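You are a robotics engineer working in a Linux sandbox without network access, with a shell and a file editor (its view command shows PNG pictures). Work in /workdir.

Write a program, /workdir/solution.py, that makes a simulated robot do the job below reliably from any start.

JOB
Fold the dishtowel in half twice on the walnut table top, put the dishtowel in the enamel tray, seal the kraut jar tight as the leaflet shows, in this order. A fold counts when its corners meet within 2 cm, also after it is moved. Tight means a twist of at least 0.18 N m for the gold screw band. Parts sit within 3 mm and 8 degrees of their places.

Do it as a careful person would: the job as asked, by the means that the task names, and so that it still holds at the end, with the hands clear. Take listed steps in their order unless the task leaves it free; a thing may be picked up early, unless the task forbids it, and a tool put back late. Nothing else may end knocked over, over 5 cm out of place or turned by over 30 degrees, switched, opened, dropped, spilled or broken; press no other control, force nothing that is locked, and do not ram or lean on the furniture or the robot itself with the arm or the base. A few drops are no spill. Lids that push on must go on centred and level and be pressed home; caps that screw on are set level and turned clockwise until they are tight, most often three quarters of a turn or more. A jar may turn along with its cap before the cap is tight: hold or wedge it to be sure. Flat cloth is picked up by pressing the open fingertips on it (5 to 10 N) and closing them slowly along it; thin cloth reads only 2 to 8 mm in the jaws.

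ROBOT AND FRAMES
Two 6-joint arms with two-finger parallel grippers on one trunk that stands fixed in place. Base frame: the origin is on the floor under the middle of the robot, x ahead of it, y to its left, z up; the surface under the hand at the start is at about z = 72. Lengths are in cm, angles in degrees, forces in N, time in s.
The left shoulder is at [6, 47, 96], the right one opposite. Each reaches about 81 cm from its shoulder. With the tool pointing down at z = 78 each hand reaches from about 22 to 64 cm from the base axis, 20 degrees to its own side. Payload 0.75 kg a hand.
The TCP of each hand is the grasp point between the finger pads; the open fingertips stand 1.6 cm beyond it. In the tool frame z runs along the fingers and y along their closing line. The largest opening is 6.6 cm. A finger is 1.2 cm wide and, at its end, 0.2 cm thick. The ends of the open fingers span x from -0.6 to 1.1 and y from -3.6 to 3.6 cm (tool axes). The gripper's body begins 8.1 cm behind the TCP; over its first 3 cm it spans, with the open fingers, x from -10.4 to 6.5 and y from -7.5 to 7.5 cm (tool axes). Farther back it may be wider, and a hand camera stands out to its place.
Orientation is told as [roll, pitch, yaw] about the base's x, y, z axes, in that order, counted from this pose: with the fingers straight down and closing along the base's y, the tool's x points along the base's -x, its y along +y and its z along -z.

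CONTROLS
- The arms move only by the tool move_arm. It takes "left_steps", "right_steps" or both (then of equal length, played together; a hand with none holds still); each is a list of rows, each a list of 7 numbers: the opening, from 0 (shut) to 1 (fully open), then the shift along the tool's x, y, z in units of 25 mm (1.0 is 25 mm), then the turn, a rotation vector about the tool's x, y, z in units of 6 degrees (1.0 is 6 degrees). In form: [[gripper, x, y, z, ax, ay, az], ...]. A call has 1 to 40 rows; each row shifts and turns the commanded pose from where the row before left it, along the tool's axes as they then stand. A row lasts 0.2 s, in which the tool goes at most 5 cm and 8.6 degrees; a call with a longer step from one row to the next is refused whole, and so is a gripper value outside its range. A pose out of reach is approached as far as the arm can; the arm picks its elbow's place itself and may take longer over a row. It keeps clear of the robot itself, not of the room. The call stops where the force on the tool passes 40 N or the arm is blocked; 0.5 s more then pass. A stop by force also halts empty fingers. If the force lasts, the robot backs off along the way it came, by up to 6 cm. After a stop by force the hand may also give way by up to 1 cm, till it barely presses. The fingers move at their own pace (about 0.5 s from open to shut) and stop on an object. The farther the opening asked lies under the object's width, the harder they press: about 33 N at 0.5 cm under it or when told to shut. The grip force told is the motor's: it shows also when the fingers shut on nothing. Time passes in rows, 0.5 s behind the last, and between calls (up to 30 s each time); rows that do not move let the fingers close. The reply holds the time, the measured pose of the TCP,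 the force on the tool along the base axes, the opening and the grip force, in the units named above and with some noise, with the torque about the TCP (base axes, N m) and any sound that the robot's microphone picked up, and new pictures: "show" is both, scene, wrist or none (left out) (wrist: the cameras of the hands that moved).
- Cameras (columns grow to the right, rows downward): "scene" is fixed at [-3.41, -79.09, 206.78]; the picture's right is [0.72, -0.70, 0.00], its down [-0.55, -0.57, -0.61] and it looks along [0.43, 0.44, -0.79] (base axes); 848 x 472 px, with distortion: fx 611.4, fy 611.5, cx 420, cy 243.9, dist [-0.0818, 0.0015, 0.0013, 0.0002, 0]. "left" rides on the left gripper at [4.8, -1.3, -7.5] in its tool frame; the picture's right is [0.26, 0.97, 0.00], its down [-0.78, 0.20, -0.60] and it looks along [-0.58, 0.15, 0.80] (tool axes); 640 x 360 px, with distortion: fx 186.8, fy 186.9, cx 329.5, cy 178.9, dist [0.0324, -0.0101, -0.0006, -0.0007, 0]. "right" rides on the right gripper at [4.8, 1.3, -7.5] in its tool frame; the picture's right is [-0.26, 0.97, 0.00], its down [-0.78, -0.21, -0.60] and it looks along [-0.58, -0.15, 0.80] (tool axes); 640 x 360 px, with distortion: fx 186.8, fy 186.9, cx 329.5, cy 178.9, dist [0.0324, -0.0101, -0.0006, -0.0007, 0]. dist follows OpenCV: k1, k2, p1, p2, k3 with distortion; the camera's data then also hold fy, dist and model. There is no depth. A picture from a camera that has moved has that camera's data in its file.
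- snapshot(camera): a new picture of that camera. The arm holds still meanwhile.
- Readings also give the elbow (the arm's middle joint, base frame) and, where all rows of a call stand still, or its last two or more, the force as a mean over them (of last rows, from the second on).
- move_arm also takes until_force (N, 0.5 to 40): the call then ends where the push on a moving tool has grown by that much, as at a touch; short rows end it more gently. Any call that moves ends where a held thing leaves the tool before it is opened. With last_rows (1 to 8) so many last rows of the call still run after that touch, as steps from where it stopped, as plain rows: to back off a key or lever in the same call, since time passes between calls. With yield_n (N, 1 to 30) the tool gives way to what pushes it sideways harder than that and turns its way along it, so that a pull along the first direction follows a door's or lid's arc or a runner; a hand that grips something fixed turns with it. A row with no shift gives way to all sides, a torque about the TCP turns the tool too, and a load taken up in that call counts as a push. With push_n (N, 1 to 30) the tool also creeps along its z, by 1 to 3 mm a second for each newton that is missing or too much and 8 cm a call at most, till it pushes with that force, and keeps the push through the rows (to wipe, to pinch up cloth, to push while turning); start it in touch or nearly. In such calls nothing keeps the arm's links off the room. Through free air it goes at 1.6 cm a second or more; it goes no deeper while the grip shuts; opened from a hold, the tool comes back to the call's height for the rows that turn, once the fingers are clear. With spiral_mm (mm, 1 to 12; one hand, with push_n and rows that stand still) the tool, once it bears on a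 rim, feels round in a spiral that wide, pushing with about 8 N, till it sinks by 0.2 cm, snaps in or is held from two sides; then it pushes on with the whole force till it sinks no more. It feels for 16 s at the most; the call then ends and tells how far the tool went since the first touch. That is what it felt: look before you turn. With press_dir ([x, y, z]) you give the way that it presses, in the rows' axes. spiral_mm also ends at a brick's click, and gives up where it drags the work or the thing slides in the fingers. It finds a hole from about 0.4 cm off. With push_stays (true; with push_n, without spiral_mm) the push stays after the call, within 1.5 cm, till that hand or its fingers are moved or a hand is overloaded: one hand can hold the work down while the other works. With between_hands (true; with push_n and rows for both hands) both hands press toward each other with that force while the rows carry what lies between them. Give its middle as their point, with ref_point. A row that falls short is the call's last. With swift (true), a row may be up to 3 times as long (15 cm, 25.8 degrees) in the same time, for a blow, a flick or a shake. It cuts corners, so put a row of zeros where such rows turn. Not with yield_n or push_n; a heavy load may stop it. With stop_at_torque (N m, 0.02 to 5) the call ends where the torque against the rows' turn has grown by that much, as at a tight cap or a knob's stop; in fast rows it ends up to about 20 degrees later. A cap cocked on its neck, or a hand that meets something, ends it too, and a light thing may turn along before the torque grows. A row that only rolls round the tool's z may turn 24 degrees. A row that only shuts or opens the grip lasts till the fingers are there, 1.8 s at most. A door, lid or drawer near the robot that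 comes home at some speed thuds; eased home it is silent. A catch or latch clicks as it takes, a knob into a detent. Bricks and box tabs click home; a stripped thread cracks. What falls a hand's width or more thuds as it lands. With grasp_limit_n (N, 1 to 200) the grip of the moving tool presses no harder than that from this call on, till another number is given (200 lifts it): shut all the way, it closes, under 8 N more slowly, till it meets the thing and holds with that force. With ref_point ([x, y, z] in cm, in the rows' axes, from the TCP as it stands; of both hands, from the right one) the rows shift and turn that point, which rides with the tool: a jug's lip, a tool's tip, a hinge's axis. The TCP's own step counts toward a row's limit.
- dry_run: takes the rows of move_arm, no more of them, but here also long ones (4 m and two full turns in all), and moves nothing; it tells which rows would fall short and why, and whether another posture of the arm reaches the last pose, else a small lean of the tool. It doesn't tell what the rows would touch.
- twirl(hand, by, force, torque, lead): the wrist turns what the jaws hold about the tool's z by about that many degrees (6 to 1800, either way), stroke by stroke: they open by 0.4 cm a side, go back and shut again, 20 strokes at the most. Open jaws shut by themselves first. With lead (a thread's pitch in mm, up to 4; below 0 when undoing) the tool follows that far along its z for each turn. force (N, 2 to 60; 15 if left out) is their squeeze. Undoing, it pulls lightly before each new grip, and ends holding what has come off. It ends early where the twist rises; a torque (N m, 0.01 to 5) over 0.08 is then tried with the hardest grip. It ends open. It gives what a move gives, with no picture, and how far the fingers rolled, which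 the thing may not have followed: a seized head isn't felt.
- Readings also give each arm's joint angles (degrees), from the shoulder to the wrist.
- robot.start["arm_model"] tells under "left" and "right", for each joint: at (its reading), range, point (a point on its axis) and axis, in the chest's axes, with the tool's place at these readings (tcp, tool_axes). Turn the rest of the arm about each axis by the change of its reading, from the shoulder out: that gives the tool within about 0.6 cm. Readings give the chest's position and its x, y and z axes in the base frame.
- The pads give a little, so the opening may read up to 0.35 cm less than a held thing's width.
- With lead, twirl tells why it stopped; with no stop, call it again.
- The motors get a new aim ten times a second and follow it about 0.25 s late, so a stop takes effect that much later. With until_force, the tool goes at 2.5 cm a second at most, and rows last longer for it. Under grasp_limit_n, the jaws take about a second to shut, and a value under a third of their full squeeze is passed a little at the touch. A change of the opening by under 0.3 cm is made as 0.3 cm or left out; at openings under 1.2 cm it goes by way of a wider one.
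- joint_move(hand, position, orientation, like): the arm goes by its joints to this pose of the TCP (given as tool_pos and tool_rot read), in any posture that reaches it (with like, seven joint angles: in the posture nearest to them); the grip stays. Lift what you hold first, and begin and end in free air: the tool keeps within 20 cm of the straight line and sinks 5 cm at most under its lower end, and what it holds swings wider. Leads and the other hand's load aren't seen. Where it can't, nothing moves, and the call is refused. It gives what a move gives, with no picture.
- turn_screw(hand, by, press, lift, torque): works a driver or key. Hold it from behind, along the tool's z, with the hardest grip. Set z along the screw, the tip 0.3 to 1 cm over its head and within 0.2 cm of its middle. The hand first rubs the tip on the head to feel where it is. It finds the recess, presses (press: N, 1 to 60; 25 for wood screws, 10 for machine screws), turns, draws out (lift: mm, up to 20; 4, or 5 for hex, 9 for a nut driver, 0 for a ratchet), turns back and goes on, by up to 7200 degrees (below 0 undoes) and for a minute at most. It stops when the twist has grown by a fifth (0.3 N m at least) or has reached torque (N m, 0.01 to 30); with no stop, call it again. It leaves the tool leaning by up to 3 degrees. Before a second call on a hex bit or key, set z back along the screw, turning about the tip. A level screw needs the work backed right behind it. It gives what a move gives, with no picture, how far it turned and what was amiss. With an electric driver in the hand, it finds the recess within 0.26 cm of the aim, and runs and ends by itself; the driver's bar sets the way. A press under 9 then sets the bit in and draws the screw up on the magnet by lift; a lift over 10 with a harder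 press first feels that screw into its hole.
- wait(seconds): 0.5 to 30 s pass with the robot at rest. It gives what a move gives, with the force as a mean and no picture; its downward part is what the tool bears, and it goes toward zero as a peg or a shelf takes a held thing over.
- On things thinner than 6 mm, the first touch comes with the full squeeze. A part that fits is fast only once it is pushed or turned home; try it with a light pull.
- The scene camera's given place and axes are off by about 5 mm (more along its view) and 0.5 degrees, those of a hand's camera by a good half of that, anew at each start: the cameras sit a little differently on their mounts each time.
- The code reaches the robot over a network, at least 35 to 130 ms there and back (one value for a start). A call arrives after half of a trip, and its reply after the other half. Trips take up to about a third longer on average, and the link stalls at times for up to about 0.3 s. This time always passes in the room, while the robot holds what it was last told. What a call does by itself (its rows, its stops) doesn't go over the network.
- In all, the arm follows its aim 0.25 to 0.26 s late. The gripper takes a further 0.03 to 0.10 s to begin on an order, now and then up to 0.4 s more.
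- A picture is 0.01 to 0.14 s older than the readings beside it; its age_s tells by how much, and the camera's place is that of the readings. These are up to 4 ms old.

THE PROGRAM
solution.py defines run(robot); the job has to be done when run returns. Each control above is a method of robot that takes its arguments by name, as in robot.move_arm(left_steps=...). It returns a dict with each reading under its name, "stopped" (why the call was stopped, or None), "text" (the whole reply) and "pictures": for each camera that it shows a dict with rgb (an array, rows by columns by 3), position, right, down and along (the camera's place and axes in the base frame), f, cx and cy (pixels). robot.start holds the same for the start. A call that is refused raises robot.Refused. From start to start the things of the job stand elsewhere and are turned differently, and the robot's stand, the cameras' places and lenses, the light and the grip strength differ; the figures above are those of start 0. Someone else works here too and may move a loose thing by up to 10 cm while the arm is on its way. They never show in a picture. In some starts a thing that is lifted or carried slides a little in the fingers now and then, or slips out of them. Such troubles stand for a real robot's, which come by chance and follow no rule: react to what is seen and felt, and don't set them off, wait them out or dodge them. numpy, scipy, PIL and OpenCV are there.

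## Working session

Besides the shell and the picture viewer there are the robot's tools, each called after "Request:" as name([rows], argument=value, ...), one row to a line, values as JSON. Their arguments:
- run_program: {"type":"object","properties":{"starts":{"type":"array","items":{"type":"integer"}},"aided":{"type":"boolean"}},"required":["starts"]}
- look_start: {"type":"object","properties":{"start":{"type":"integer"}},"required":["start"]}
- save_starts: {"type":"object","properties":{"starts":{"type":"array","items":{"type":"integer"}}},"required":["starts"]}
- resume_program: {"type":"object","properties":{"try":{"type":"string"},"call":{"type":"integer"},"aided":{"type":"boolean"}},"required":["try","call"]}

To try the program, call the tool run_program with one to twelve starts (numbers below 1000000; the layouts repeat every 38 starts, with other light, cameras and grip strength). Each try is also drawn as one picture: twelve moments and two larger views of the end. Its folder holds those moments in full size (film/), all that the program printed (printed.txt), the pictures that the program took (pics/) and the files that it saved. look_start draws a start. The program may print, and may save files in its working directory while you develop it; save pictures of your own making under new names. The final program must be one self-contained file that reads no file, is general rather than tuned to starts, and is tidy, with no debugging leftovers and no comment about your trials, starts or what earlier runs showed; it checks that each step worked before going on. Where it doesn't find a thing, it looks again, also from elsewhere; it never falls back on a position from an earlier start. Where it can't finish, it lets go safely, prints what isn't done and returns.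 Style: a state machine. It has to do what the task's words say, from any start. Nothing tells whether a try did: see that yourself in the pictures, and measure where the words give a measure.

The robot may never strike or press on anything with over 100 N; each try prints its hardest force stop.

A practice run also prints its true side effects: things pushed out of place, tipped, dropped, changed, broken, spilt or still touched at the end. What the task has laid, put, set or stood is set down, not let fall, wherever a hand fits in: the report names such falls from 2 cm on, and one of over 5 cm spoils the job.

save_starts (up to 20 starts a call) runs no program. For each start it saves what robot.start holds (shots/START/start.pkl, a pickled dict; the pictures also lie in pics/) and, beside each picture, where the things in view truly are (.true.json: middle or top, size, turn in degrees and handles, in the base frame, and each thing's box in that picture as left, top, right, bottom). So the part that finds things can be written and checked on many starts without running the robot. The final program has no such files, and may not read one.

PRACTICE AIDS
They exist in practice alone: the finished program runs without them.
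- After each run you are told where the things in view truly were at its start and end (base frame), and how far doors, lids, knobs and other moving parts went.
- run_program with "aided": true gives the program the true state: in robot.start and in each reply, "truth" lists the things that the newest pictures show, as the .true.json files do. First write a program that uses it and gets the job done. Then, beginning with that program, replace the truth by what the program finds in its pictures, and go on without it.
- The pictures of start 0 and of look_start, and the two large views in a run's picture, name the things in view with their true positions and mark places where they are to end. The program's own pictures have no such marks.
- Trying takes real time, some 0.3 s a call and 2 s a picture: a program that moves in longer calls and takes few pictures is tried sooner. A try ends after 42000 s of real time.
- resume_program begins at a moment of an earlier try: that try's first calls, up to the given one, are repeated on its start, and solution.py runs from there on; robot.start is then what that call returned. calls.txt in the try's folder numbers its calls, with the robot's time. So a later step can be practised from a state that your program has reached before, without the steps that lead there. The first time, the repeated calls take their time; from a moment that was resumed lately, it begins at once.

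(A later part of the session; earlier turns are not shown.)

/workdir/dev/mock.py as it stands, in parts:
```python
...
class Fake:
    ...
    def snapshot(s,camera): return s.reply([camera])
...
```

```bash
cd /workdir; for r in 040 041 042 043 044 045; do python3 dev/fa.py $r 2>/dev/null | awk -F'|' '{print substr($1,1,7), "|", $2, "|", $3}'; done
```

```text
041 0   |  pk L [1.4 0.4] R [-0.2  0.2] flap [-0.1  0.2] 1.4  |  end [-0.2  0.2] 1.4
041 1   |  pk L [1.4 0.2] R [-0.3  0.4] flap [0.8 0.3] 1.7  |  end [0.  0.8] 1.3
041 2   |  pk L [1.6 0.4] R [-0.2  0.6] flap [ 0.5 -0.4] 1.6  |  end [ 0.1 -0.2] 1.4
041 3   |  pk L [1.6 0. ] R [0.  0.4] flap [ 1.3 -0.8] 2.3  |  end [ 0.3 -0.4] 1.1
041 4   |  pk L [ 2.  -0.2] R [-0.2  0.9] flap [ 0.2 -0.8] 2.1  |  end [-0.2 -0.6] 1.6
041 5   |  pk L [1.6 0.2] R [-0.4  0.5] flap [0.  0.4] 1.6  |  end [-0.3  0.2] 1.5
041 7   |  pk L [1.6 0. ] R [-0.2  0.3] flap [ 0.1 -0. ] 1.5  |  end [-0.  -0.1] 1.6
041 8   |  pk L [8. 6.] R [0.2 0.1] flap [1.4 3. ] 10.1  |  end [-3.4  2.4] 5.8
041 11  |  pk L [1.6 0.2] R [-0.3  0.7] flap [-0.   0.2] 1.6  |  end [-0.2  0.2] 1.1
041 14  |  pk L [1.4 0.2] R [-0.3  0.2] flap [-0.2  0.3] 1.4  |  end [-0.6  0.1] 1.2
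041 15  |  pk L [1.4 0.4] R [-0.2  0.3] flap [0.  0.6] 1.5  |  end [-0.6  0.9] 1.7
041 29  |  pk L [1.6 0.4] R [0.  0.5] flap [-0.3 -0.2] 1.6  |  end [-0.3 -0.2] 1.2
043 0   |  pk L [3.2 2.2] R [-0.3  0.1] flap [0.6 0.4] 3.9  |  end [-0.4 -0.2] 1.1
043 2   |  pk L [1.2 0.6] R [0.  0.5] flap [ 0.2 -0.2] 1.3  |  end [-0.  0.] 1.2
043 3   |  pk L [1.2 0.4] R [-0.1  0.1] flap [ 0.6 -0.4] 1.4  |  end [-0. -0.] 0.9
043 4   |  pk L [1.2 0.4] R [-0.3  0. ] flap [0.2 0.2] 1.3  |  end [-0.1  0.3] 1.2
043 5   |  pk L [1.6 0.2] R [-0.5  0.5] flap [ 0.6 -0. ] 1.7  |  end [0.1 0. ] 1.5
043 8   |  pk L [1.4 0.2] R [-0.1  0. ] flap [ 0.4 -0.3] 1.4  |  end [-0.1 -0.4] 1.2
043 9   |  pk L [1.8 0.2] R [-0.5  0.4] flap [0.6 0.4] 1.7  |  end [0.2 0.7] 1.8
043 10  |  pk L [1.2 0.4] R [-0.1  0.2] flap [0.4 0.3] 1.3  |  end [0.1 0.6] 1.4
043 18  |  pk L [1.2 0.2] R [-0.1  0. ] flap [ 0.2 -0.1] 1.2  |  end [ 0.2 -0.2] 1.2
043 22  |  pk L [5.8 5.8] R [-0.1  0.3] flap [1.2 2.8] 8.2  |  end [-0.8  1. ] 2.1
045 0   |  pk L [1.4 0. ] R [-0.4  0.3] flap [ 0.  -0.4] 1.3  |  end [ 0.2 -0.2] 1.2
045 3   |  pk L [ 1.4 -0. ] R [-0.2  0.1] flap [ 0.9 -0.2] 1.8  |  end [0.2 0.1] 1.3
045 4   |  pk L [1.8 0.2] R [-0.3  0.5] flap [ 0.2 -0. ] 1.8  |  end [-0.1  0.3] 1.9
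045 5   |  pk L [1.6 0. ] R [-0.7  0.6] flap [ 0.4 -0.3] 1.6  |  end [-0.1 -0.2] 1.4
045 6   |  pk L [1.4 0.2] R [-0.4  0.5] flap [0.1 0.6] 1.4  |  end [-0.   0.6] 1.2
045 8   |  pk L [1.6 0.4] R [-0.5  0.2] flap [-0.  -0.2] 1.6  |  end [ 0.2 -0.2] 0.9
045 9   |  pk L [1.4 0.2] R [-0.4  0.4] flap [ 0.3 -0.2] 1.5  |  end [ 0.2 -0.2] 1.3
045 14  |  pk L [ 1.6 -0. ] R [-0.6  0.6] flap [ 0.7 -0.1] 1.9  |  end [0.6 0.2] 1.8
045 20  |  pk L [1.4 0.4] R [-0.1 -0.1] flap [-0.6 -0.2] 1.5  |  end [-0.6  0. ] 1.3
045 22  |  pk L [ 1.6 29.6] R [ 1.7 29.8] flap [-40.2   1. ] 50.8  |  end [-39.4  -8.4] 50.8
045 29  |  pk L [ 1.6 -0. ] R [-0.5  0.4] flap [-0.  0.] 1.6  |  end [0.  0.2] 1.6
045 34  |  pk L [1.2 0.2] R [-0.2  0. ] flap [ 0.4 -0.5] 1.3  |  end [ 0.1 -0.2] 0.9
```

```bash
cd /workdir; cat dev/rs.py; ls runs/046_start30/film runs/046_start30/; for s in 30 32 51 69; do ls runs/046_start$s/pics/*right.png | xargs -n1 basename | tr '\n' ' ' | cut -c 200-900; echo; done; cat dev/fa.py | head -30
```

```text
# rs.py COLS WIDTH run_start:pic:side ...  raw picture sheet -> v/a.png
import sys,cv2,numpy as np
cols,w=int(sys.argv[1]),int(sys.argv[2]); ims=[]
for a in sys.argv[3:]:
    d,c,side=a.split(':'); side={'l':'left','r':'right','s':'scene'}[side]
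    im=cv2.imread(f'/workdir/runs/{d.replace("_","_start")}/pics/{int(c):03d}_{side}.png')
    im=cv2.resize(im,(w,w*360//640),interpolation=cv2.INTER_AREA); cv2.putText(im,a,(4,14),0,.5,(0,255,255),1); ims.append(im)
while len(ims)%cols: ims.append(ims[0]*0)
cv2.imwrite('/workdir/v/a.png',np.vstack([np.hstack(ims[i:i+cols]) for i in range(0,len(ims),cols)]))
runs/046_start30/:
calls.txt
film
film.png
pics
printed.txt
solution.py

runs/046_start30/film:
00_0s.png
01_26s.png
02_83s.png
03_132s.png
04_165s.png
05_213s.png
06_280s.png
07_350s.png
08_434s.png
09_538s.png
10_702s.png
11_846s.png
_right.png 035_right.png 044_right.png 050_right.png 058_right.png 060_right.png 073_right.png 077_right.png 090_right.png 132_right.png 167_right.png 183_right.png 221_right.png 235_right.png 250_right.png 329_right.png 345_right.png 362_right.png 373_right.png 390_right.png 407_right.png 424_right.png 440_right.png 454_right.png 469_right.png 480_right.png 

_right.png 062_right.png 069_right.png 075_right.png 082_right.png 084_right.png 096_right.png 100_right.png 113_right.png 173_right.png 180_right.png 

_right.png 058_right.png 068_right.png 074_right.png 081_right.png 083_right.png 095_right.png 099_right.png 112_right.png 153_right.png 188_right.png 204_right.png 219_right.png 235_right.png 251_right.png 308_right.png 344_right.png 360_right.png 371_right.png 389_right.png 411_right.png 432_right.png 450_right.png 468_right.png 

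_right.png 044_right.png 054_right.png 060_right.png 067_right.png 070_right.png 082_right.png 086_right.png 099_right.png 141_right.png 149_right.png 181_right.png 194_right.png 210_right.png 226_right.png 240_right.png 334_right.png 348_right.png 365_right.png 376_right.png 392_right.png 409_right.png 423_right.png 438_right.png 484_right.png 502_right.png 519_right.png 533_right.png 549_right.png 563_right.png 574_right.png 

import sys,glob,re,numpy as np
for run in sys.argv[1:]:
  for d in sorted(glob.glob('/workdir/runs/%s_start*'%run),key=lambda d:int(d.split('start')[1].split('_')[0])):
    try: T=open(d+'/log.txt').read()
    except Exception: continue
    def g(tag,k=0):
        m=[x for x in re.findall(r'\] '+tag+r' (.*)',T) if tag not in('packet','gripped','laid') or 'c0' in x]; return m[k] if m else None
    def cs(s): return np.array(re.findall(r'\(([-+\d.]+),([-+\d.]+)',s),float)
    if not g('packet') or not g('gripped') or not g('laid') or 'c0' not in g('packet') or 'c0' not in g('packet',-1): continue
    la,gr,dr,ld,pk=[cs(g(t)) for t in('laid','gripped','dragged','landed','packet')]; fin=cs(g('packet',-1))
    if min(map(len,(la,gr,pk,fin)))<4: continue
    cor=re.findall(r'[-\d.]+',g('corner',-1)); le=g('left corner err').split()
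    mx=lambda k: re.search(r'max ([\d.]+)',g('packet',k))[1]
    print(run,d.split('start')[1].ljust(3),'laid L',(la[0]-la[1]).round(1),'R',(la[3]-la[2]).round(1),'grip R',(gr[3]-gr[2]).round(1),'cor',cor,'lerr',le[:2],'| pk L',(pk[0]-pk[1]).round(1),'R',(pk[3]-pk[2]).round(1),'flap',((pk[3]+pk[2])/2).round(1),mx(0),'| end',((fin[3]+fin[2])/2).round(1),mx(-1))
```

```bash
cd /workdir; python3 dev/rs.py 4 480 046_30:58:r 046_30:60:r 046_30:73:r 046_30:77:r 046_32:82:r 046_32:84:r 046_32:96:r 046_32:100:r 046_51:81:r 046_51:83:r 046_51:95:r 046_51:99:r 046_69:67:r 046_69:70:r 046_69:82:r 046_69:86:r
```

```text
(no output)
```

View /workdir/v/a.png

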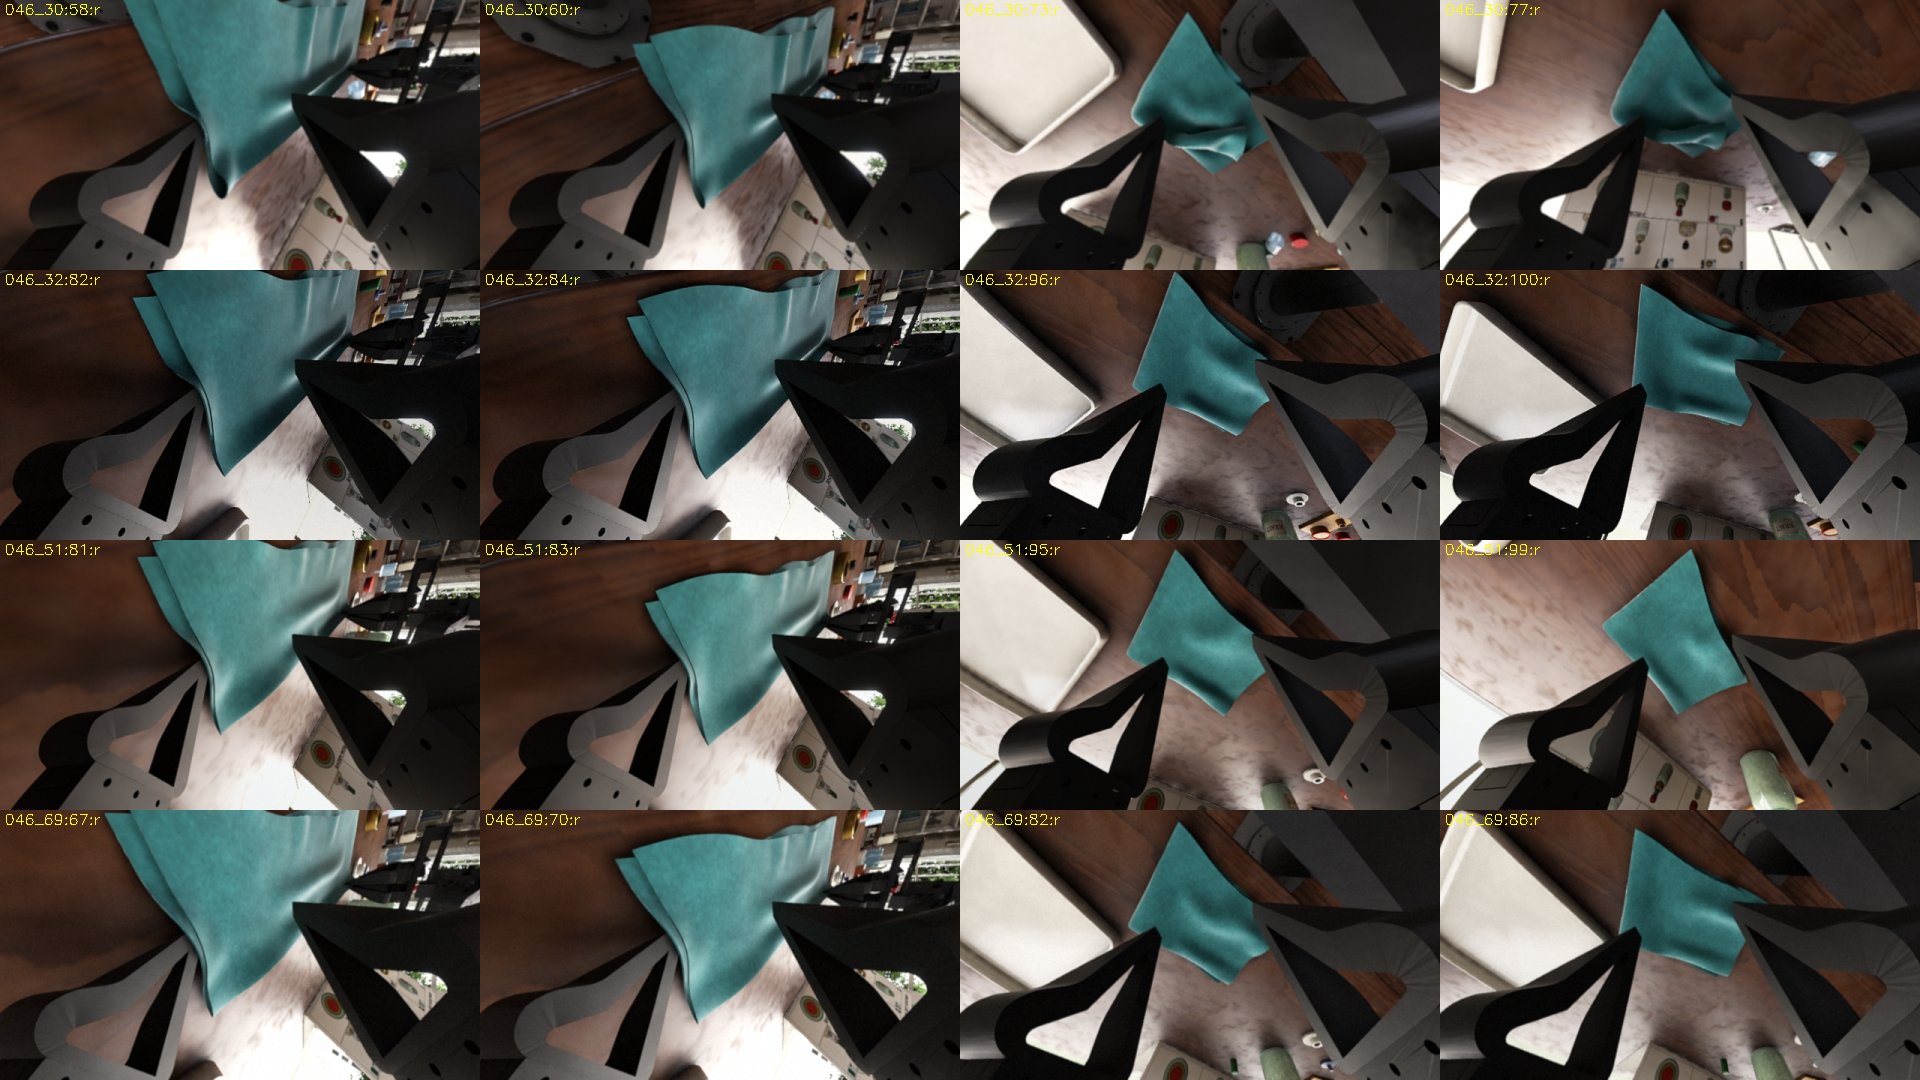

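```bash
cd /workdir; for s in 30 32 51 69; do echo $s; awk '$2>140 && $2<300 {printf "%s:%s%s ", $1,$2,($4=="snapshot"?"S":"")}' runs/046_start$s/calls.txt; echo; done; cat runs/046_start32/pics/096_right.json | head -c 600
cat > solution.py <<'E'
import numpy as np
def show(r,tag):
    for t in r.get('truth') or []:
        if t['name']=='dishtowel': print(tag,r.get('time_s'),t['own_corners'],t['top_z'])
def run(robot):
    show(robot.start,'start')
    show(robot.snapshot(camera='scene'),'scene')
    robot.snapshot(camera='right'); robot.snapshot(camera='left')
E
```

```text
30
40:140.8 41:145.5 42:147.1 43:147.2S 44:148.6 45:148.7S 46:151.5 47:153.3 48:154.9 49:158.9 50:161.6 51:165.0 52:169.4 53:172.9 54:175.9 55:178.9 56:182.3 57:189.3 58:192.4 59:195.8 60:197.7 61:198.8 62:200.1 63:201.9 64:206.3 65:212.5 66:215.3 67:217.2 68:220.2 69:222.6 70:224.8 71:228.5 72:231.9 73:235.2 74:236.5 75:237.9 76:239.1 77:240.3 78:241.5 79:242.7 80:243.9 81:249.1 82:250.6 83:252.6 84:253.6 85:255.2 86:256.8 87:259.2 88:259.3S 89:261.7 90:265.1 91:268.5 92:272.0 93:275.0 94:276.2 95:277.4 96:278.6 97:280.0 98:281.2 99:282.4 100:283.8 101:285.6 102:287.0 103:290.9 104:292.9 105:294.3 106:294.4S 107:295.9 108:297.2 109:298.5 110:299.7 
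32
41:141.4 42:149.0 43:151.7 44:155.9 45:158.0 46:160.0 47:162.1 48:164.3 49:171.8 50:173.8 51:173.9S 52:174.0S 53:176.4 54:180.3 55:184.1 56:184.2S 57:184.3S 58:186.9 59:189.2 60:190.4 61:195.0 62:196.7 63:196.7S 64:198.0 65:198.1S 66:200.5 67:201.9 68:203.6 69:207.1 70:209.3 71:213.2 72:217.6 73:221.0 74:224.3 75:226.9 76:229.7 77:234.3 78:236.4 79:239.2 80:241.0 81:242.2 82:243.5 83:245.3 84:249.7 85:256.0 86:258.7 87:260.3 88:262.9 89:265.7 90:268.9 91:272.3 92:275.4 93:278.6 94:282.1 95:286.2 96:287.5 97:288.7 98:290.1 99:291.4 100:292.6 101:294.6 102:296.0 103:298.1 104:299.6 
51
41:140.2 42:146.8 43:149.4 44:151.4 45:152.6 46:153.9 47:156.1 48:164.1 49:166.1 50:166.2S 51:166.2S 52:168.7 53:172.5 54:176.3 55:176.4S 56:176.4S 57:179.1 58:181.3 59:182.4 60:187.0 61:188.7 62:188.8S 63:190.2 64:190.3S 65:192.7 66:193.9 67:196.0 68:199.8 69:202.4 70:206.2 71:210.7 72:214.1 73:217.3 74:220.1 75:223.3 76:230.7 77:234.4 78:238.2 79:240.0 80:241.2 81:242.4 82:244.2 83:248.6 84:254.6 85:257.4 86:259.1 87:262.1 88:263.9 89:266.7 90:270.1 91:273.5 92:276.8 93:278.0 94:279.4 95:280.6 96:281.9 97:283.1 98:284.8 99:286.0 100:290.4 101:291.8 102:293.0 103:293.8 104:295.4 105:297.0 106:299.4 107:299.4S 
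69
36:143.4 37:145.6 38:145.7S 39:145.8S 40:148.3 41:152.1 42:155.9 43:156.0S 44:156.1S 45:158.8 46:161.0 47:162.2 48:167.2 49:168.8 50:168.9S 51:170.4 52:170.5S 53:172.9 54:174.1 55:175.7 56:179.6 57:182.2 58:186.1 59:190.5 60:193.9 61:197.2 62:200.0 63:203.2 64:208.0 65:210.4 66:213.5 67:215.3 68:216.6 69:217.8 70:219.6 71:224.0 72:229.2 73:232.0 74:233.7 75:236.7 76:239.1 77:242.0 78:245.4 79:248.9 80:252.2 81:253.6 82:254.8 83:256.2 84:257.4 85:258.6 86:259.8 87:261.0 88:262.2 89:266.6 90:268.1 91:269.3 92:270.1 93:271.7 94:273.1 95:275.6 96:275.7S 97:278.1 98:281.5 99:284.7 100:288.2 101:291.2 102:292.5 103:293.7 104:295.1 105:296.3 106:297.5 107:298.7 
{"position": [27.21, -22.12, 93.97], "right": [-0.4966, 0.8671, -0.0404], "down": [0.7611, 0.4574, 0.4599], "along": [0.4172, 0.1977, -0.8871], "f": 186.8, "cx": 329.5, "cy": 178.9, "fy": 186.9, "dist": [0.0324, -0.0101, -0.0006, -0.0007, 0], "model": "radial", "age_s": 0.047}
```

Request:
resume_program(try="046_start32", call=75, aided=true)

```text
start 32: the program ran to its end; ended at 227 s after 3 calls; force stops 0; side effects: none; picture: runs/048_start32/film.png
truly, at the start (base frame, cm): dishtowel middle [46.0, -10.1, 72.1], its own corners [[30.7, 10.8, 72.1], [30.8, -29.4, 72.1], [60.5, -30.4, 72.1], [60.4, 9.9, 72.1]], 100% lying open; walnut table top top [59.0, -8.0, 72.0], turned -90.0 degrees; enamel tray top [54.0, -47.5, 72.4], turned -115.0 degrees; kraut jar middle [60.0, 19.7, 77.7], turned -23.0 degrees; stoneware pickle weight middle [36.5, 30.6, 73.0], turned 77.0 degrees; orange jar gasket middle [56.5, 33.0, 74.4], turned -90.0 degrees; white airlock lid middle [49.0, 16.5, 73.0], turned 51.0 degrees; black rubber bung middle [51.9, 9.1, 73.1], turned -147.0 degrees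; clear airlock chamber middle [26.5, 20.0, 74.5], turned 13.0 degrees; green airlock bell middle [32.2, 12.4, 73.5], turned -176.0 degrees; gold screw band middle [29.5, 28.0, 72.9], turned 8.0 degrees; red airlock cap middle [56.1, 43.7, 72.8], turned -49.0 degrees; airlock parts board middle [50.5, 33.0, 73.5], turned -90.0 degrees
truly, at the end (base frame, cm): dishtowel middle [33.1, -18.6, 72.6], its own corners [[27.1, -8.0, 72.1], [29.8, -9.3, 72.3], [27.2, -8.5, 72.3], [26.6, -9.9, 72.1]], 27% lying open; walnut table top top [59.0, -8.0, 72.0], turned -90.0 degrees; enamel tray top [54.0, -47.5, 72.4], turned -115.0 degrees; kraut jar middle [60.0, 19.7, 77.7], turned -23.0 degrees; stoneware pickle weight middle [36.5, 30.6, 73.0], turned 77.0 degrees; orange jar gasket middle [56.5, 33.0, 74.4], turned -90.0 degrees; white airlock lid middle [49.0, 16.5, 73.0], turned 51.0 degrees; black rubber bung middle [47.4, 43.5, 72.9], turned 75.0 degrees; clear airlock chamber middle [26.5, 20.0, 74.5], turned 13.0 degrees; green airlock bell middle [32.2, 12.4, 73.5], turned -176.0 degrees; gold screw band middle [29.5, 28.0, 72.9], turned 8.0 degrees; red airlock cap middle [56.1, 43.7, 72.8], turned -49.0 degrees; airlock parts board middle [50.5, 33.0, 73.5], turned -90.0 degrees; enamel tray middle [54.0, -47.5, 73.2], turned -115.0 degrees
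start 226.9 [[27.1, -8.0, 72.1], [29.8, -9.3, 72.3], [27.2, -8.5, 72.3], [26.6, -9.9, 72.1]] 74.8
scene None [[27.1, -8.0, 72.1], [29.8, -9.3, 72.3], [27.2, -8.5, 72.3], [26.6, -9.9, 72.1]] 74.8
```

```bash
cd /workdir; for s in 30 32 51 69 49 24 68 70; do echo $s; grep -hE "\] (gripped|dragged|swung|landed|packet) " runs/047_start$s/log.txt | head -5 | cut -c1-190; done
```

```text
30
[47 t152] gripped [1.6 0.9] c0(+21.6,+7.1,0.1) c3(+20.0,+7.2,0.1) c2(-18.9,+6.3,1.9) c1(-18.2,+6.6,1.5)
[49 t158] dragged REL c0(+0.7,+0.0) c3(-0.7,-0.0) c2(-33.6,-1.4) c1(-33.3,-1.2) max 37.9 z [0.2, 0.1, 16.3, 15.6] top 88.6 m [24.8, -1.6] w 0.22
[51 t166] swung REL c0(+0.7,+0.0) c3(-0.7,-0.0) c2(-10.1,-1.0) c1(-9.2,-1.0) max 17.7 z [0.1, 0.1, 14.1, 12.6] top 86.1 m [24.8, -1.6] w 0.22
[53 t170] landed REL c0(+0.8,+0.0) c3(-0.8,-0.0) c2(-3.0,-0.9) c1(-0.7,-0.4) max 5.7 z [0.2, 0.1, 4.5, 2.5] top 76.5 m [25.0, -0.4] w 0.22
[55 t176] packet REL c0(+0.8,-0.0) c3(-0.8,+0.0) c2(+0.3,-0.0) c1(+0.1,+0.1) max 1.6 z [0.2, 0.1, 0.6, 0.5] top 75.1 m [25.0, -0.6] w 6.59
32
[33 t118] gripped 1.57
[67 t193] gripped [1.5 1. ] c0(+21.1,+6.0,0.1) c3(+19.6,+6.0,0.1) c2(-19.3,+6.0,1.4) c1(-18.5,+6.6,1.5)
[69 t199] dragged REL c0(+0.7,-0.1) c3(-0.7,+0.1) c2(-32.4,-0.4) c1(-32.1,+0.1) max 37.1 z [0.1, 0.1, 16.8, 16.2] top 88.8 m [25.8, -10.1] w 0.23
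[71 t207] swung REL c0(+0.7,-0.1) c3(-0.7,+0.1) c2(-9.9,-0.9) c1(-9.2,-0.5) max 17.6 z [0.1, 0.1, 14.1, 12.9] top 86.1 m [25.8, -10.1] w 0.23
[73 t210] landed REL c0(+0.8,-0.0) c3(-0.8,+0.1) c2(-0.2,-0.4) c1(-0.0,-0.0) max 2.7 z [0.3, 0.1, 2.7, 1.8] top 75.2 m [25.8, -9.6] w 0.26
51
[32 t119] gripped 1.66
[62 t184] gripped [1.6 0.9] c0(+21.6,+6.0,0.1) c3(+20.0,+5.9,0.1) c2(-19.0,+6.3,2.1) c1(-18.3,+6.7,1.7)
[64 t190] dragged REL c0(+0.7,+0.1) c3(-0.7,-0.1) c2(-33.2,-1.4) c1(-32.7,-0.9) max 37.8 z [0.1, 0.1, 16.8, 16.1] top 88.8 m [26.0, -10.5] w 0.26
[66 t199] swung REL c0(+0.8,+0.1) c3(-0.8,-0.1) c2(-9.7,-1.4) c1(-9.5,-1.0) max 18.0 z [0.1, 0.1, 14.6, 13.5] top 86.6 m [26.0, -10.6] w 0.26
[68 t202] landed REL c0(+0.8,+0.0) c3(-0.8,-0.1) c2(-0.4,-0.5) c1(-0.4,+0.0) max 3.1 z [0.2, 0.1, 3.0, 1.8] top 75.3 m [26.2, -10.0] w 0.26
69
[55 t170] gripped [1.9 0.6] c0(+21.5,+5.8,0.1) c3(+19.8,+5.0,0.1) c2(-18.7,+7.2,1.1) c1(-18.1,+7.3,1.2)
[57 t176] dragged REL c0(+0.7,+0.4) c3(-0.7,-0.4) c2(-32.9,-0.1) c1(-32.6,-0.1) max 37.1 z [0.2, 0.1, 16.0, 15.7] top 88.8 m [24.1, -8.8] w 0.22
[59 t184] swung REL c0(+0.8,+0.4) c3(-0.8,-0.4) c2(-10.1,-0.4) c1(-9.6,-0.5) max 17.2 z [0.2, 0.1, 13.5, 12.5] top 85.8 m [24.2, -8.8] w 0.22
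[61 t188] landed REL c0(+0.7,+0.4) c3(-0.8,-0.4) c2(-0.2,+0.1) c1(-0.2,+0.4) max 2.5 z [0.1, 0.1, 2.4, 1.4] top 75.2 m [24.2, -8.4] w 0.25
[63 t194] packet REL c0(+0.8,+0.4) c3(-0.8,-0.4) c2(+0.6,+0.1) c1(+0.2,+0.5) max 1.7 z [0.3, 0.1, 0.5, 0.5] top 74.8 m [24.2, -8.4] w 6.59
49
[33 t117] gripped 1.54
[64 t182] gripped [1.6 0.8] c0(+21.4,+6.1,0.1) c3(+19.8,+5.7,0.1) c2(-19.3,+6.7,1.9) c1(-18.7,+7.1,1.5)
[66 t188] dragged REL c0(+0.7,+0.3) c3(-0.7,-0.3) c2(-32.9,-0.8) c1(-32.6,-0.4) max 37.4 z [0.2, 0.1, 16.5, 15.8] top 88.7 m [25.2, -10.5] w 0.23
[68 t196] swung REL c0(+0.7,+0.3) c3(-0.7,-0.3) c2(-10.2,-0.7) c1(-10.5,-0.3) max 18.0 z [0.2, 0.1, 14.5, 13.4] top 86.5 m [25.2, -10.5] w 0.24
[70 t200] landed REL c0(+0.7,+0.2) c3(-0.7,-0.2) c2(-0.7,-0.0) c1(-0.8,+0.3) max 3.2 z [0.1, 0.1, 3.0, 1.7] top 75.3 m [25.3, -9.9] w 0.26
24
[47 t152] gripped [1.4 1.3] c0(+21.8,+5.6,0.2) c3(+20.4,+5.4,0.1) c2(-19.3,+6.0,1.1) c1(-18.1,+6.2,1.4)
[49 t159] dragged REL c0(+0.6,+0.1) c3(-0.6,-0.1) c2(-33.4,-0.6) c1(-30.6,-0.6) max 37.5 z [0.2, 0.1, 16.1, 16.7] top 88.7 m [30.6, -6.6] w 0.23
[51 t167] swung REL c0(+0.6,+0.1) c3(-0.6,-0.1) c2(-9.6,-0.4) c1(-8.0,-1.5) max 16.7 z [0.2, 0.1, 13.4, 11.8] top 85.9 m [30.6, -6.6] w 0.23
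[53 t170] landed REL c0(+0.6,+0.0) c3(-0.6,-0.1) c2(+0.4,-0.8) c1(+0.2,-0.9) max 2.3 z [0.2, 0.1, 2.0, 1.0] top 75.3 m [30.6, -6.3] w 0.23
[55 t176] packet REL c0(+0.7,+0.1) c3(-0.7,-0.1) c2(+0.7,-0.2) c1(+0.3,-0.1) max 1.5 z [0.3, 0.1, 0.6, 0.4] top 75.1 m [30.7, -6.4] w 6.59
68
[40 t116] gripped [1.5 0.7] c0(+21.4,+6.5,0.1) c3(+19.9,+6.4,0.1) c2(-18.6,+6.3,2.4) c1(-18.2,+6.6,1.9)
[42 t123] dragged REL c0(+0.6,+0.1) c3(-0.6,-0.1) c2(-33.2,-2.5) c1(-32.6,-2.0) max 37.7 z [0.2, 0.1, 16.7, 16.3] top 88.7 m [23.8, -1.6] w 0.23
[44 t131] swung REL c0(+0.6,+0.1) c3(-0.6,-0.1) c2(-9.7,-1.6) c1(-9.8,-1.1) max 17.5 z [0.2, 0.1, 14.3, 13.3] top 86.3 m [23.8, -1.6] w 0.22
[46 t134] landed REL c0(+0.6,+0.1) c3(-0.6,-0.1) c2(-1.1,-0.5) c1(-1.1,+0.1) max 3.4 z [0.4, 0.1, 3.3, 2.4] top 76.0 m [23.8, -1.4] w 0.34
[48 t140] packet REL c0(+0.6,+0.1) c3(-0.6,-0.1) c2(+0.4,-0.5) c1(-0.0,+0.2) max 1.6 z [0.2, 0.1, 1.3, 1.0] top 76.0 m [23.8, -1.6] w 6.61
70
[27 t88] gripped 1.67
[62 t164] gripped [1.9 1.1] c0(+21.4,+5.7,0.1) c3(+19.5,+6.1,0.1) c2(-18.4,+7.7,1.6) c1(-17.6,+8.4,1.3)
[64 t170] dragged REL c0(+0.8,-0.3) c3(-0.8,+0.3) c2(-32.9,+0.4) c1(-32.4,+1.1) max 37.4 z [0.1, 0.1, 16.2, 15.6] top 88.3 m [26.2, -9.2] w 0.23
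[66 t178] swung REL c0(+0.8,-0.3) c3(-0.8,+0.3) c2(-9.5,-1.0) c1(-9.7,-0.4) max 17.0 z [0.1, 0.1, 13.6, 12.7] top 85.7 m [26.2, -9.2] w 0.25
[68 t182] landed REL c0(+0.9,-0.3) c3(-0.9,+0.3) c2(-0.8,-0.8) c1(-0.6,-0.4) max 2.7 z [0.5, 0.1, 2.5, 1.4] top 75.4 m [26.2, -9.0] w 0.25
```

Request:
resume_program(try="046_start32", call=72, aided=true)

```text
start 32: the program ran to its end; ended at 218 s after 3 calls; force stops 0; side effects: kraut towel is still touched; picture: runs/049_start32/film.png
truly, at the start (base frame, cm): dishtowel middle [46.0, -10.1, 72.1], its own corners [[30.7, 10.8, 72.1], [30.8, -29.4, 72.1], [60.5, -30.4, 72.1], [60.4, 9.9, 72.1]], 100% lying open; walnut table top top [59.0, -8.0, 72.0], turned -90.0 degrees; enamel tray top [54.0, -47.5, 72.4], turned -115.0 degrees; kraut jar middle [60.0, 19.7, 77.7], turned -23.0 degrees; stoneware pickle weight middle [36.5, 30.6, 73.0], turned 77.0 degrees; orange jar gasket middle [56.5, 33.0, 74.4], turned -90.0 degrees; white airlock lid middle [49.0, 16.5, 73.0], turned 51.0 degrees; black rubber bung middle [51.9, 9.1, 73.1], turned -147.0 degrees; clear airlock chamber middle [26.5, 20.0, 74.5], turned 13.0 degrees; green airlock bell middle [32.2, 12.4, 73.5], turned -176.0 degrees; gold screw band middle [29.5, 28.0, 72.9], turned 8.0 degrees; red airlock cap middle [56.1, 43.7, 72.8], turned -49.0 degrees; airlock parts board middle [50.5, 33.0, 73.5], turned -90.0 degrees
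truly, at the end (base frame, cm): dishtowel middle [33.2, -21.2, 74.9], its own corners [[27.1, -8.5, 72.1], [26.8, -19.2, 84.8], [27.2, -18.9, 85.6], [26.6, -10.2, 72.1]], 28% lying open; walnut table top top [59.0, -8.0, 72.0], turned -90.0 degrees; enamel tray top [54.0, -47.5, 72.4], turned -115.0 degrees; kraut jar middle [60.0, 19.7, 77.7], turned -23.0 degrees; stoneware pickle weight middle [36.5, 30.6, 73.0], turned 77.0 degrees; orange jar gasket middle [56.5, 33.0, 74.4], turned -90.0 degrees; white airlock lid middle [49.0, 16.5, 73.0], turned 51.0 degrees; black rubber bung middle [47.4, 43.5, 72.9], turned 75.0 degrees; clear airlock chamber middle [26.5, 20.0, 74.5], turned 13.0 degrees; green airlock bell middle [32.2, 12.4, 73.5], turned -176.0 degrees; gold screw band middle [29.5, 28.0, 72.9], turned 8.0 degrees; red airlock cap middle [56.1, 43.7, 72.8], turned -49.0 degrees; airlock parts board middle [50.5, 33.0, 73.5], turned -90.0 degrees; enamel tray middle [54.0, -47.5, 73.2], turned -115.0 degrees
start 217.6 [[27.1, -8.5, 72.1], [26.8, -19.0, 84.7], [27.1, -18.9, 85.6], [26.6, -10.2, 72.1]] 86.5
scene None [[27.1, -8.5, 72.1], [26.8, -19.0, 84.7], [27.1, -18.8, 85.5], [26.6, -10.2, 72.1]] 86.1
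```

Request:
resume_program(try="046_start32", call=73, aided=true)

```text
start 32: the program ran to its end; ended at 221 s after 3 calls; force stops 0; side effects: kraut towel is still touched; picture: runs/050_start32/film.png
truly, at the start (base frame, cm): dishtowel middle [46.0, -10.1, 72.1], its own corners [[30.7, 10.8, 72.1], [30.8, -29.4, 72.1], [60.5, -30.4, 72.1], [60.4, 9.9, 72.1]], 100% lying open; walnut table top top [59.0, -8.0, 72.0], turned -90.0 degrees; enamel tray top [54.0, -47.5, 72.4], turned -115.0 degrees; kraut jar middle [60.0, 19.7, 77.7], turned -23.0 degrees; stoneware pickle weight middle [36.5, 30.6, 73.0], turned 77.0 degrees; orange jar gasket middle [56.5, 33.0, 74.4], turned -90.0 degrees; white airlock lid middle [49.0, 16.5, 73.0], turned 51.0 degrees; black rubber bung middle [51.9, 9.1, 73.1], turned -147.0 degrees; clear airlock chamber middle [26.5, 20.0, 74.5], turned 13.0 degrees; green airlock bell middle [32.2, 12.4, 73.5], turned -176.0 degrees; gold screw band middle [29.5, 28.0, 72.9], turned 8.0 degrees; red airlock cap middle [56.1, 43.7, 72.8], turned -49.0 degrees; airlock parts board middle [50.5, 33.0, 73.5], turned -90.0 degrees
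truly, at the end (base frame, cm): dishtowel middle [33.3, -18.6, 72.6], its own corners [[27.2, -8.0, 72.2], [30.1, -9.5, 72.5], [27.1, -9.1, 74.0], [26.7, -9.8, 72.1]], 27% lying open; walnut table top top [59.0, -8.0, 72.0], turned -90.0 degrees; enamel tray top [54.0, -47.5, 72.4], turned -115.0 degrees; kraut jar middle [60.0, 19.7, 77.7], turned -23.0 degrees; stoneware pickle weight middle [36.5, 30.6, 73.0], turned 77.0 degrees; orange jar gasket middle [56.5, 33.0, 74.4], turned -90.0 degrees; white airlock lid middle [49.0, 16.5, 73.0], turned 51.0 degrees; black rubber bung middle [47.4, 43.5, 72.9], turned 75.0 degrees; clear airlock chamber middle [26.5, 20.0, 74.5], turned 13.0 degrees; green airlock bell middle [32.2, 12.4, 73.5], turned -176.0 degrees; gold screw band middle [29.5, 28.0, 72.9], turned 8.0 degrees; red airlock cap middle [56.1, 43.7, 72.8], turned -49.0 degrees; airlock parts board middle [50.5, 33.0, 73.5], turned -90.0 degrees; enamel tray middle [54.0, -47.5, 73.2], turned -115.0 degrees
start 221.0 [[27.2, -8.0, 72.2], [30.1, -9.5, 72.5], [27.1, -9.1, 74.0], [26.6, -9.8, 72.1]] 74.8
scene None [[27.2, -8.0, 72.2], [30.1, -9.5, 72.5], [27.1, -9.1, 74.0], [26.7, -9.8, 72.1]] 74.8
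```

```bash
cd /workdir; ls runs/049_start32/pics runs/050_start32/pics | tail -30; ls runs/047_start32/st
```

```text
runs/049_start32/pics:
094_scene.json
094_scene.png
095_right.json
095_right.png
096_left.json
096_left.png

runs/050_start32/pics:
096_scene.json
096_scene.png
097_right.json
097_right.png
098_left.json
098_left.png
0_cached.pkl
14_parts2.pkl
23_find_towel.pkl
23_make_room.pkl
41_make_room.pkl
41_reach_towel.pkl
46_pinch_towel.pkl
53_fold_once.pkl
58_take_end.pkl
67_fold_again.pkl
74_check_packet.pkl
75_stage_packet.pkl
79_lay_in_tray.pkl
91_check_tray.pkl
94_jar.pkl
```

```bash
cd /workdir; ls runs/047_start32/pics | grep right.png | tail -12 | tr '\n' ' '; ls runs/047_start51/pics | grep right.png | tail -12| tr '\n' ' '; python3 dev/rs.py 2 800 049_32:95:r 050_32:97:r 049_32:96:l 050_32:98:l
```

```text
018_right.png 062_right.png 070_right.png 076_right.png 083_right.png 094_right.png 097_right.png 100_right.png 102_right.png 111_right.png 117_right.png 118_right.png 015_right.png 017_right.png 018_right.png 056_right.png 065_right.png 071_right.png 078_right.png 089_right.png 091_right.png 095_right.png 104_right.png 110_right.png 
```

View /workdir/v/a.png

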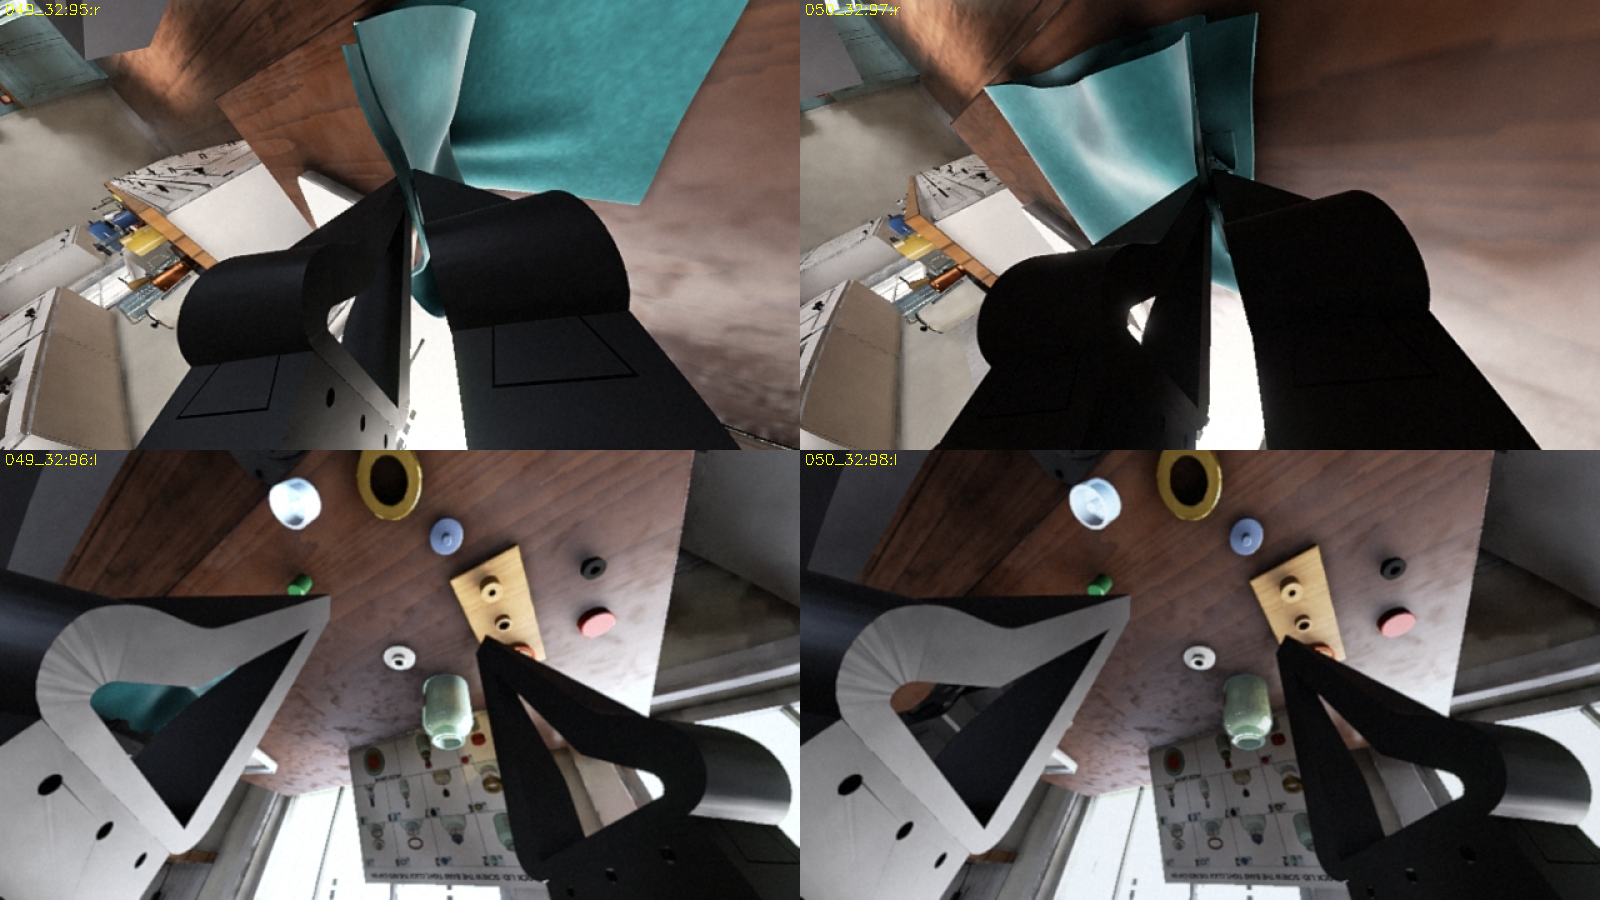

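```bash
cd /workdir; sed -n 228,362p src/h_towel.py
```

```text
            end = strip.at(LENGTH / 2 - drag)
            gap = self.scene.boxes["tray"].distance(Patch(end - 20 * strip.along, strip.heading, 1, BREADTH).points()).min()
            if gap < 1:
                break
            options.append((LAND_ROLL - self.landing_roll(end, strip.heading) + 6 * (gap < 6) + 0.1 * drag, end))
        return min(options, key=lambda option: option[0], default=(99, None))

    def strip_place(self, towel):
        """Where the first fold is best laid; or None."""
        options = []
        for x, y, heading in itertools.product(np.arange(31, 50, 1.5), np.arange(-7, 7.1, 1), (82, 90, 98)):
            strip = Patch((x, towel.middle[1] + y, 0), heading, LENGTH + 1.4, BREADTH + 1)
            if (gap := self.clearance(strip)) > 0.4:
                cost = 8 * max(2.5 - gap, 0) + 0.4 * abs(x - 35.5) + 0.5 * abs(y) + 0.2 * abs(heading - 90)
                options.append((cost + self.second_place(strip)[0], Patch(strip.middle, heading, LENGTH, BREADTH)))
        for _, strip in sorted(options, key=lambda option: option[0]):
            ends = [tip_way(above(strip.at(1.8 - LENGTH / 2, BREADTH / 2 - inset), 0.4), strip.heading - 90, 33, 0, opening)
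                    for inset, opening in ((INSET, 0), (INSET, JAWS), (BREADTH - 5, JAWS))]
            if all(self.fits(self.right, way) for way in ends):
                return strip
        return None

    def plan(self):
        """Choose the places for the first fold. Returns whether there is room for it."""
        self.near = self.pinch_place()
        self.strip = self.near and self.strip_place(self.near)
        if self.strip: log('plan', (self.near.middle - self.patch.middle)[:2], list(self.tilts(self.near).values()), self.strip.middle[:2], self.strip.heading, round(self.clearance(self.strip), 1), round(self.second_place(self.strip)[0])) #DEV
        return bool(self.strip)

    # The first fold

    def stroke(self, arm, goal, offset):
        """Poses over and on the towel at which a hand begins and ends a slide, with the least tilt."""
        side, options = np.sign(arm.shoulder[1]), []
        self.scene.forget_hand()
        for inset, swung in itertools.product((PINCH, PINCH + 4), (90, 45)):
            stands = [(patch.at(side * (LENGTH / 2 - inset), offset), patch.heading - 90 - swung * side) for patch in (self.patch, goal)]
            if None not in (tilts := [self.least_tilt(arm, *stand, 3) for stand in stands]):
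                options.append((max(tilts), [eased(arm, tip_way(above(point, height), heading, 0, tilt, 3))
                                             for (point, heading), tilt in zip(stands, tilts) for height in (7, 0.3)]))
        if not options:
            raise Trouble("there is no room for a hand on the towel")
        return min(options, key=lambda option: option[0])[1]

    def slide(self, goal, offset):
        """Press both hands on a line along the towel, and slide them as the towel would go to another place."""
        ways = {arm: self.stroke(arm, goal, offset) for arm in self.rig.arms}
        for arm in ways:
            self.handler.travel(arm, ways[arm][0][:2], 3)
        self.rig.move({arm: [first, pressing(first, 6), pressing(last, 6), last, over] for arm, (_, first, over, last) in ways.items()},
                      speed=6, free=False)

    def draw_near(self):
        """Pull the towel by its near hem to where it is to be pinched."""
        if norm(self.near.middle - self.patch.middle) > 1:
            self.slide(self.near, HEM)
            self.patch = self.near

    def smooth(self):
        """Pull the towel's two halves apart, so that a ridge along its middle opens."""
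        for side in (-1, 1):
            with contextlib.suppress(Trouble):
                self.slide(Patch(self.patch.at(0, 4.5 * side), self.patch.heading, LENGTH, WIDTH), 6.5 * side)
            note(self, 'raised') #DEV

    def pinch_way(self, arm, height, opening=TUCK):
        point, heading = self.holds(self.patch, 0.2)[arm]
        point = point + POP.get(arm.name, 0) * self.patch.across #DEV
        return eased(arm, tip_way(above(point, height), heading, 0, self.tipped[arm], opening))

    def hover(self):
        """Bring both hands over the towel's middle line, and look where it is exactly."""
        self.tipped = self.tilts(self.patch)
        views = [self.handler.travel(arm, self.pinch_way(arm, 14)[:2], TUCK, look=True) for arm in self.rig.arms]
        self.patch = self.patch.placed(views)
        self.tipped = self.tilts(self.patch) or self.tipped
        note(self, 'flat') #DEV

    def to_edge(self, views, side):
        """How far each hand is from an edge of the towel that is expected on a stretch."""
        point, along = towel_edge(views, *side, count=70)
        return np.array([np.cross(along, arm.pose[0] + FINGER * arm.pose[1][:, 2] - point)[2] for arm in self.rig.arms])

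    def pinch(self):
        """Pinch up the towel's middle line near both its ends."""
        rig, way, empty = self.rig, self.pinch_way, self.rig.arms
        rig.move({arm: [way(arm, 6), way(arm, 3)] for arm in empty}, still=1)
        rig.settle(empty, 0.2, 2)
        for force in (13, 18, 22):
            rig.move({arm: [way(arm, 0.2), pressing(way(arm, 0.2), force)] for arm in empty}, speed=5, free=False, still=1, may_stop=True)
            rig.grip(empty, *np.linspace(TUCK, 0, 5)[1:], 0, grasp_limit_n=200)
            if rig.stopped:
                rig.grip(empty, 0, 0)
            rig.move({arm: [way(arm, 0.2, 0), way(arm, 1.4, 0)] for arm in empty}, speed=6, free=False, still=1, may_stop=True)
            if not (empty := [arm for arm in rig.arms if arm.width < 0.1]):
                break
            rig.grip(empty, TUCK, TUCK)
        else:
            raise Trouble("the towel does not come up in the fingers")
        POP.clear(); moved(self) #DEV
        self.check_pinch([rig.look(arm) for arm in rig.arms])

    def check_pinch(self, views):
        """Both hems must have come in alike, and the ridge must run on beyond each hand."""
        hems = Patch(self.patch.middle, self.patch.heading, LENGTH, WIDTH - TUCK).sides(0.02)[::2]
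        far, near = (WIDTH / 2 - self.to_edge(views, hem) for hem in hems)
        log('hems near', near, 'far', far) #DEV
        if np.any(near + far > 6.1) or np.any(np.abs(near - far) > 1.5):
            raise Trouble("the fingers have gathered the towel unevenly")
        for view, (point, heading) in zip(views, self.holds(self.patch).values()):
            beyond = above(point, 1.5) - grid((2.5, -1.5), (4.1, 1.6), 0.25, 0) @ turn(UP * heading).T
            towel, seen = from_above([view], beyond, "towel")
            log('ridge', round(np.mean(towel[seen > 0.02] > 0.25), 2)) #DEV
            if np.mean(towel[seen > 0.02] > 0.25) < 0.48:
                raise Trouble("an end of the towel has turned up")

    def crease_ways(self, middle, heading, height, roll=0.0):
        """For both hands the pose that holds the first crease taut over a line.

        In the air the left hand tips the crease's end up: drooping, it would tuck the lower corner under.
        """
        line, ways = Patch(middle, heading, 0, 0), {}
        for arm, (point, facing) in self.holds(line).items():
            perk = PERK * (arm is self.left and height > 5)
            point = above(point + (0.35 + 0.035 * perk) * unit(point - line.middle), height)
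            ways[arm] = eased(arm, tip_way(point, facing, roll * np.sign(arm.shoulder[1]), self.tipped[arm] - perk))
        return ways

    def move_both(self, stages, **options):
        self.rig.move({arm: [stage[arm] for stage in stages] for arm in self.rig.arms}, free=False, **options)
        if min(arm.width for arm in self.rig.arms) < 0.1:
            raise Trouble("the towel has slipped out")

    def lay_strip(self):
        """Lift the pinched line till the sheet hangs doubled, and lay the sheet down away from the robot."""
```

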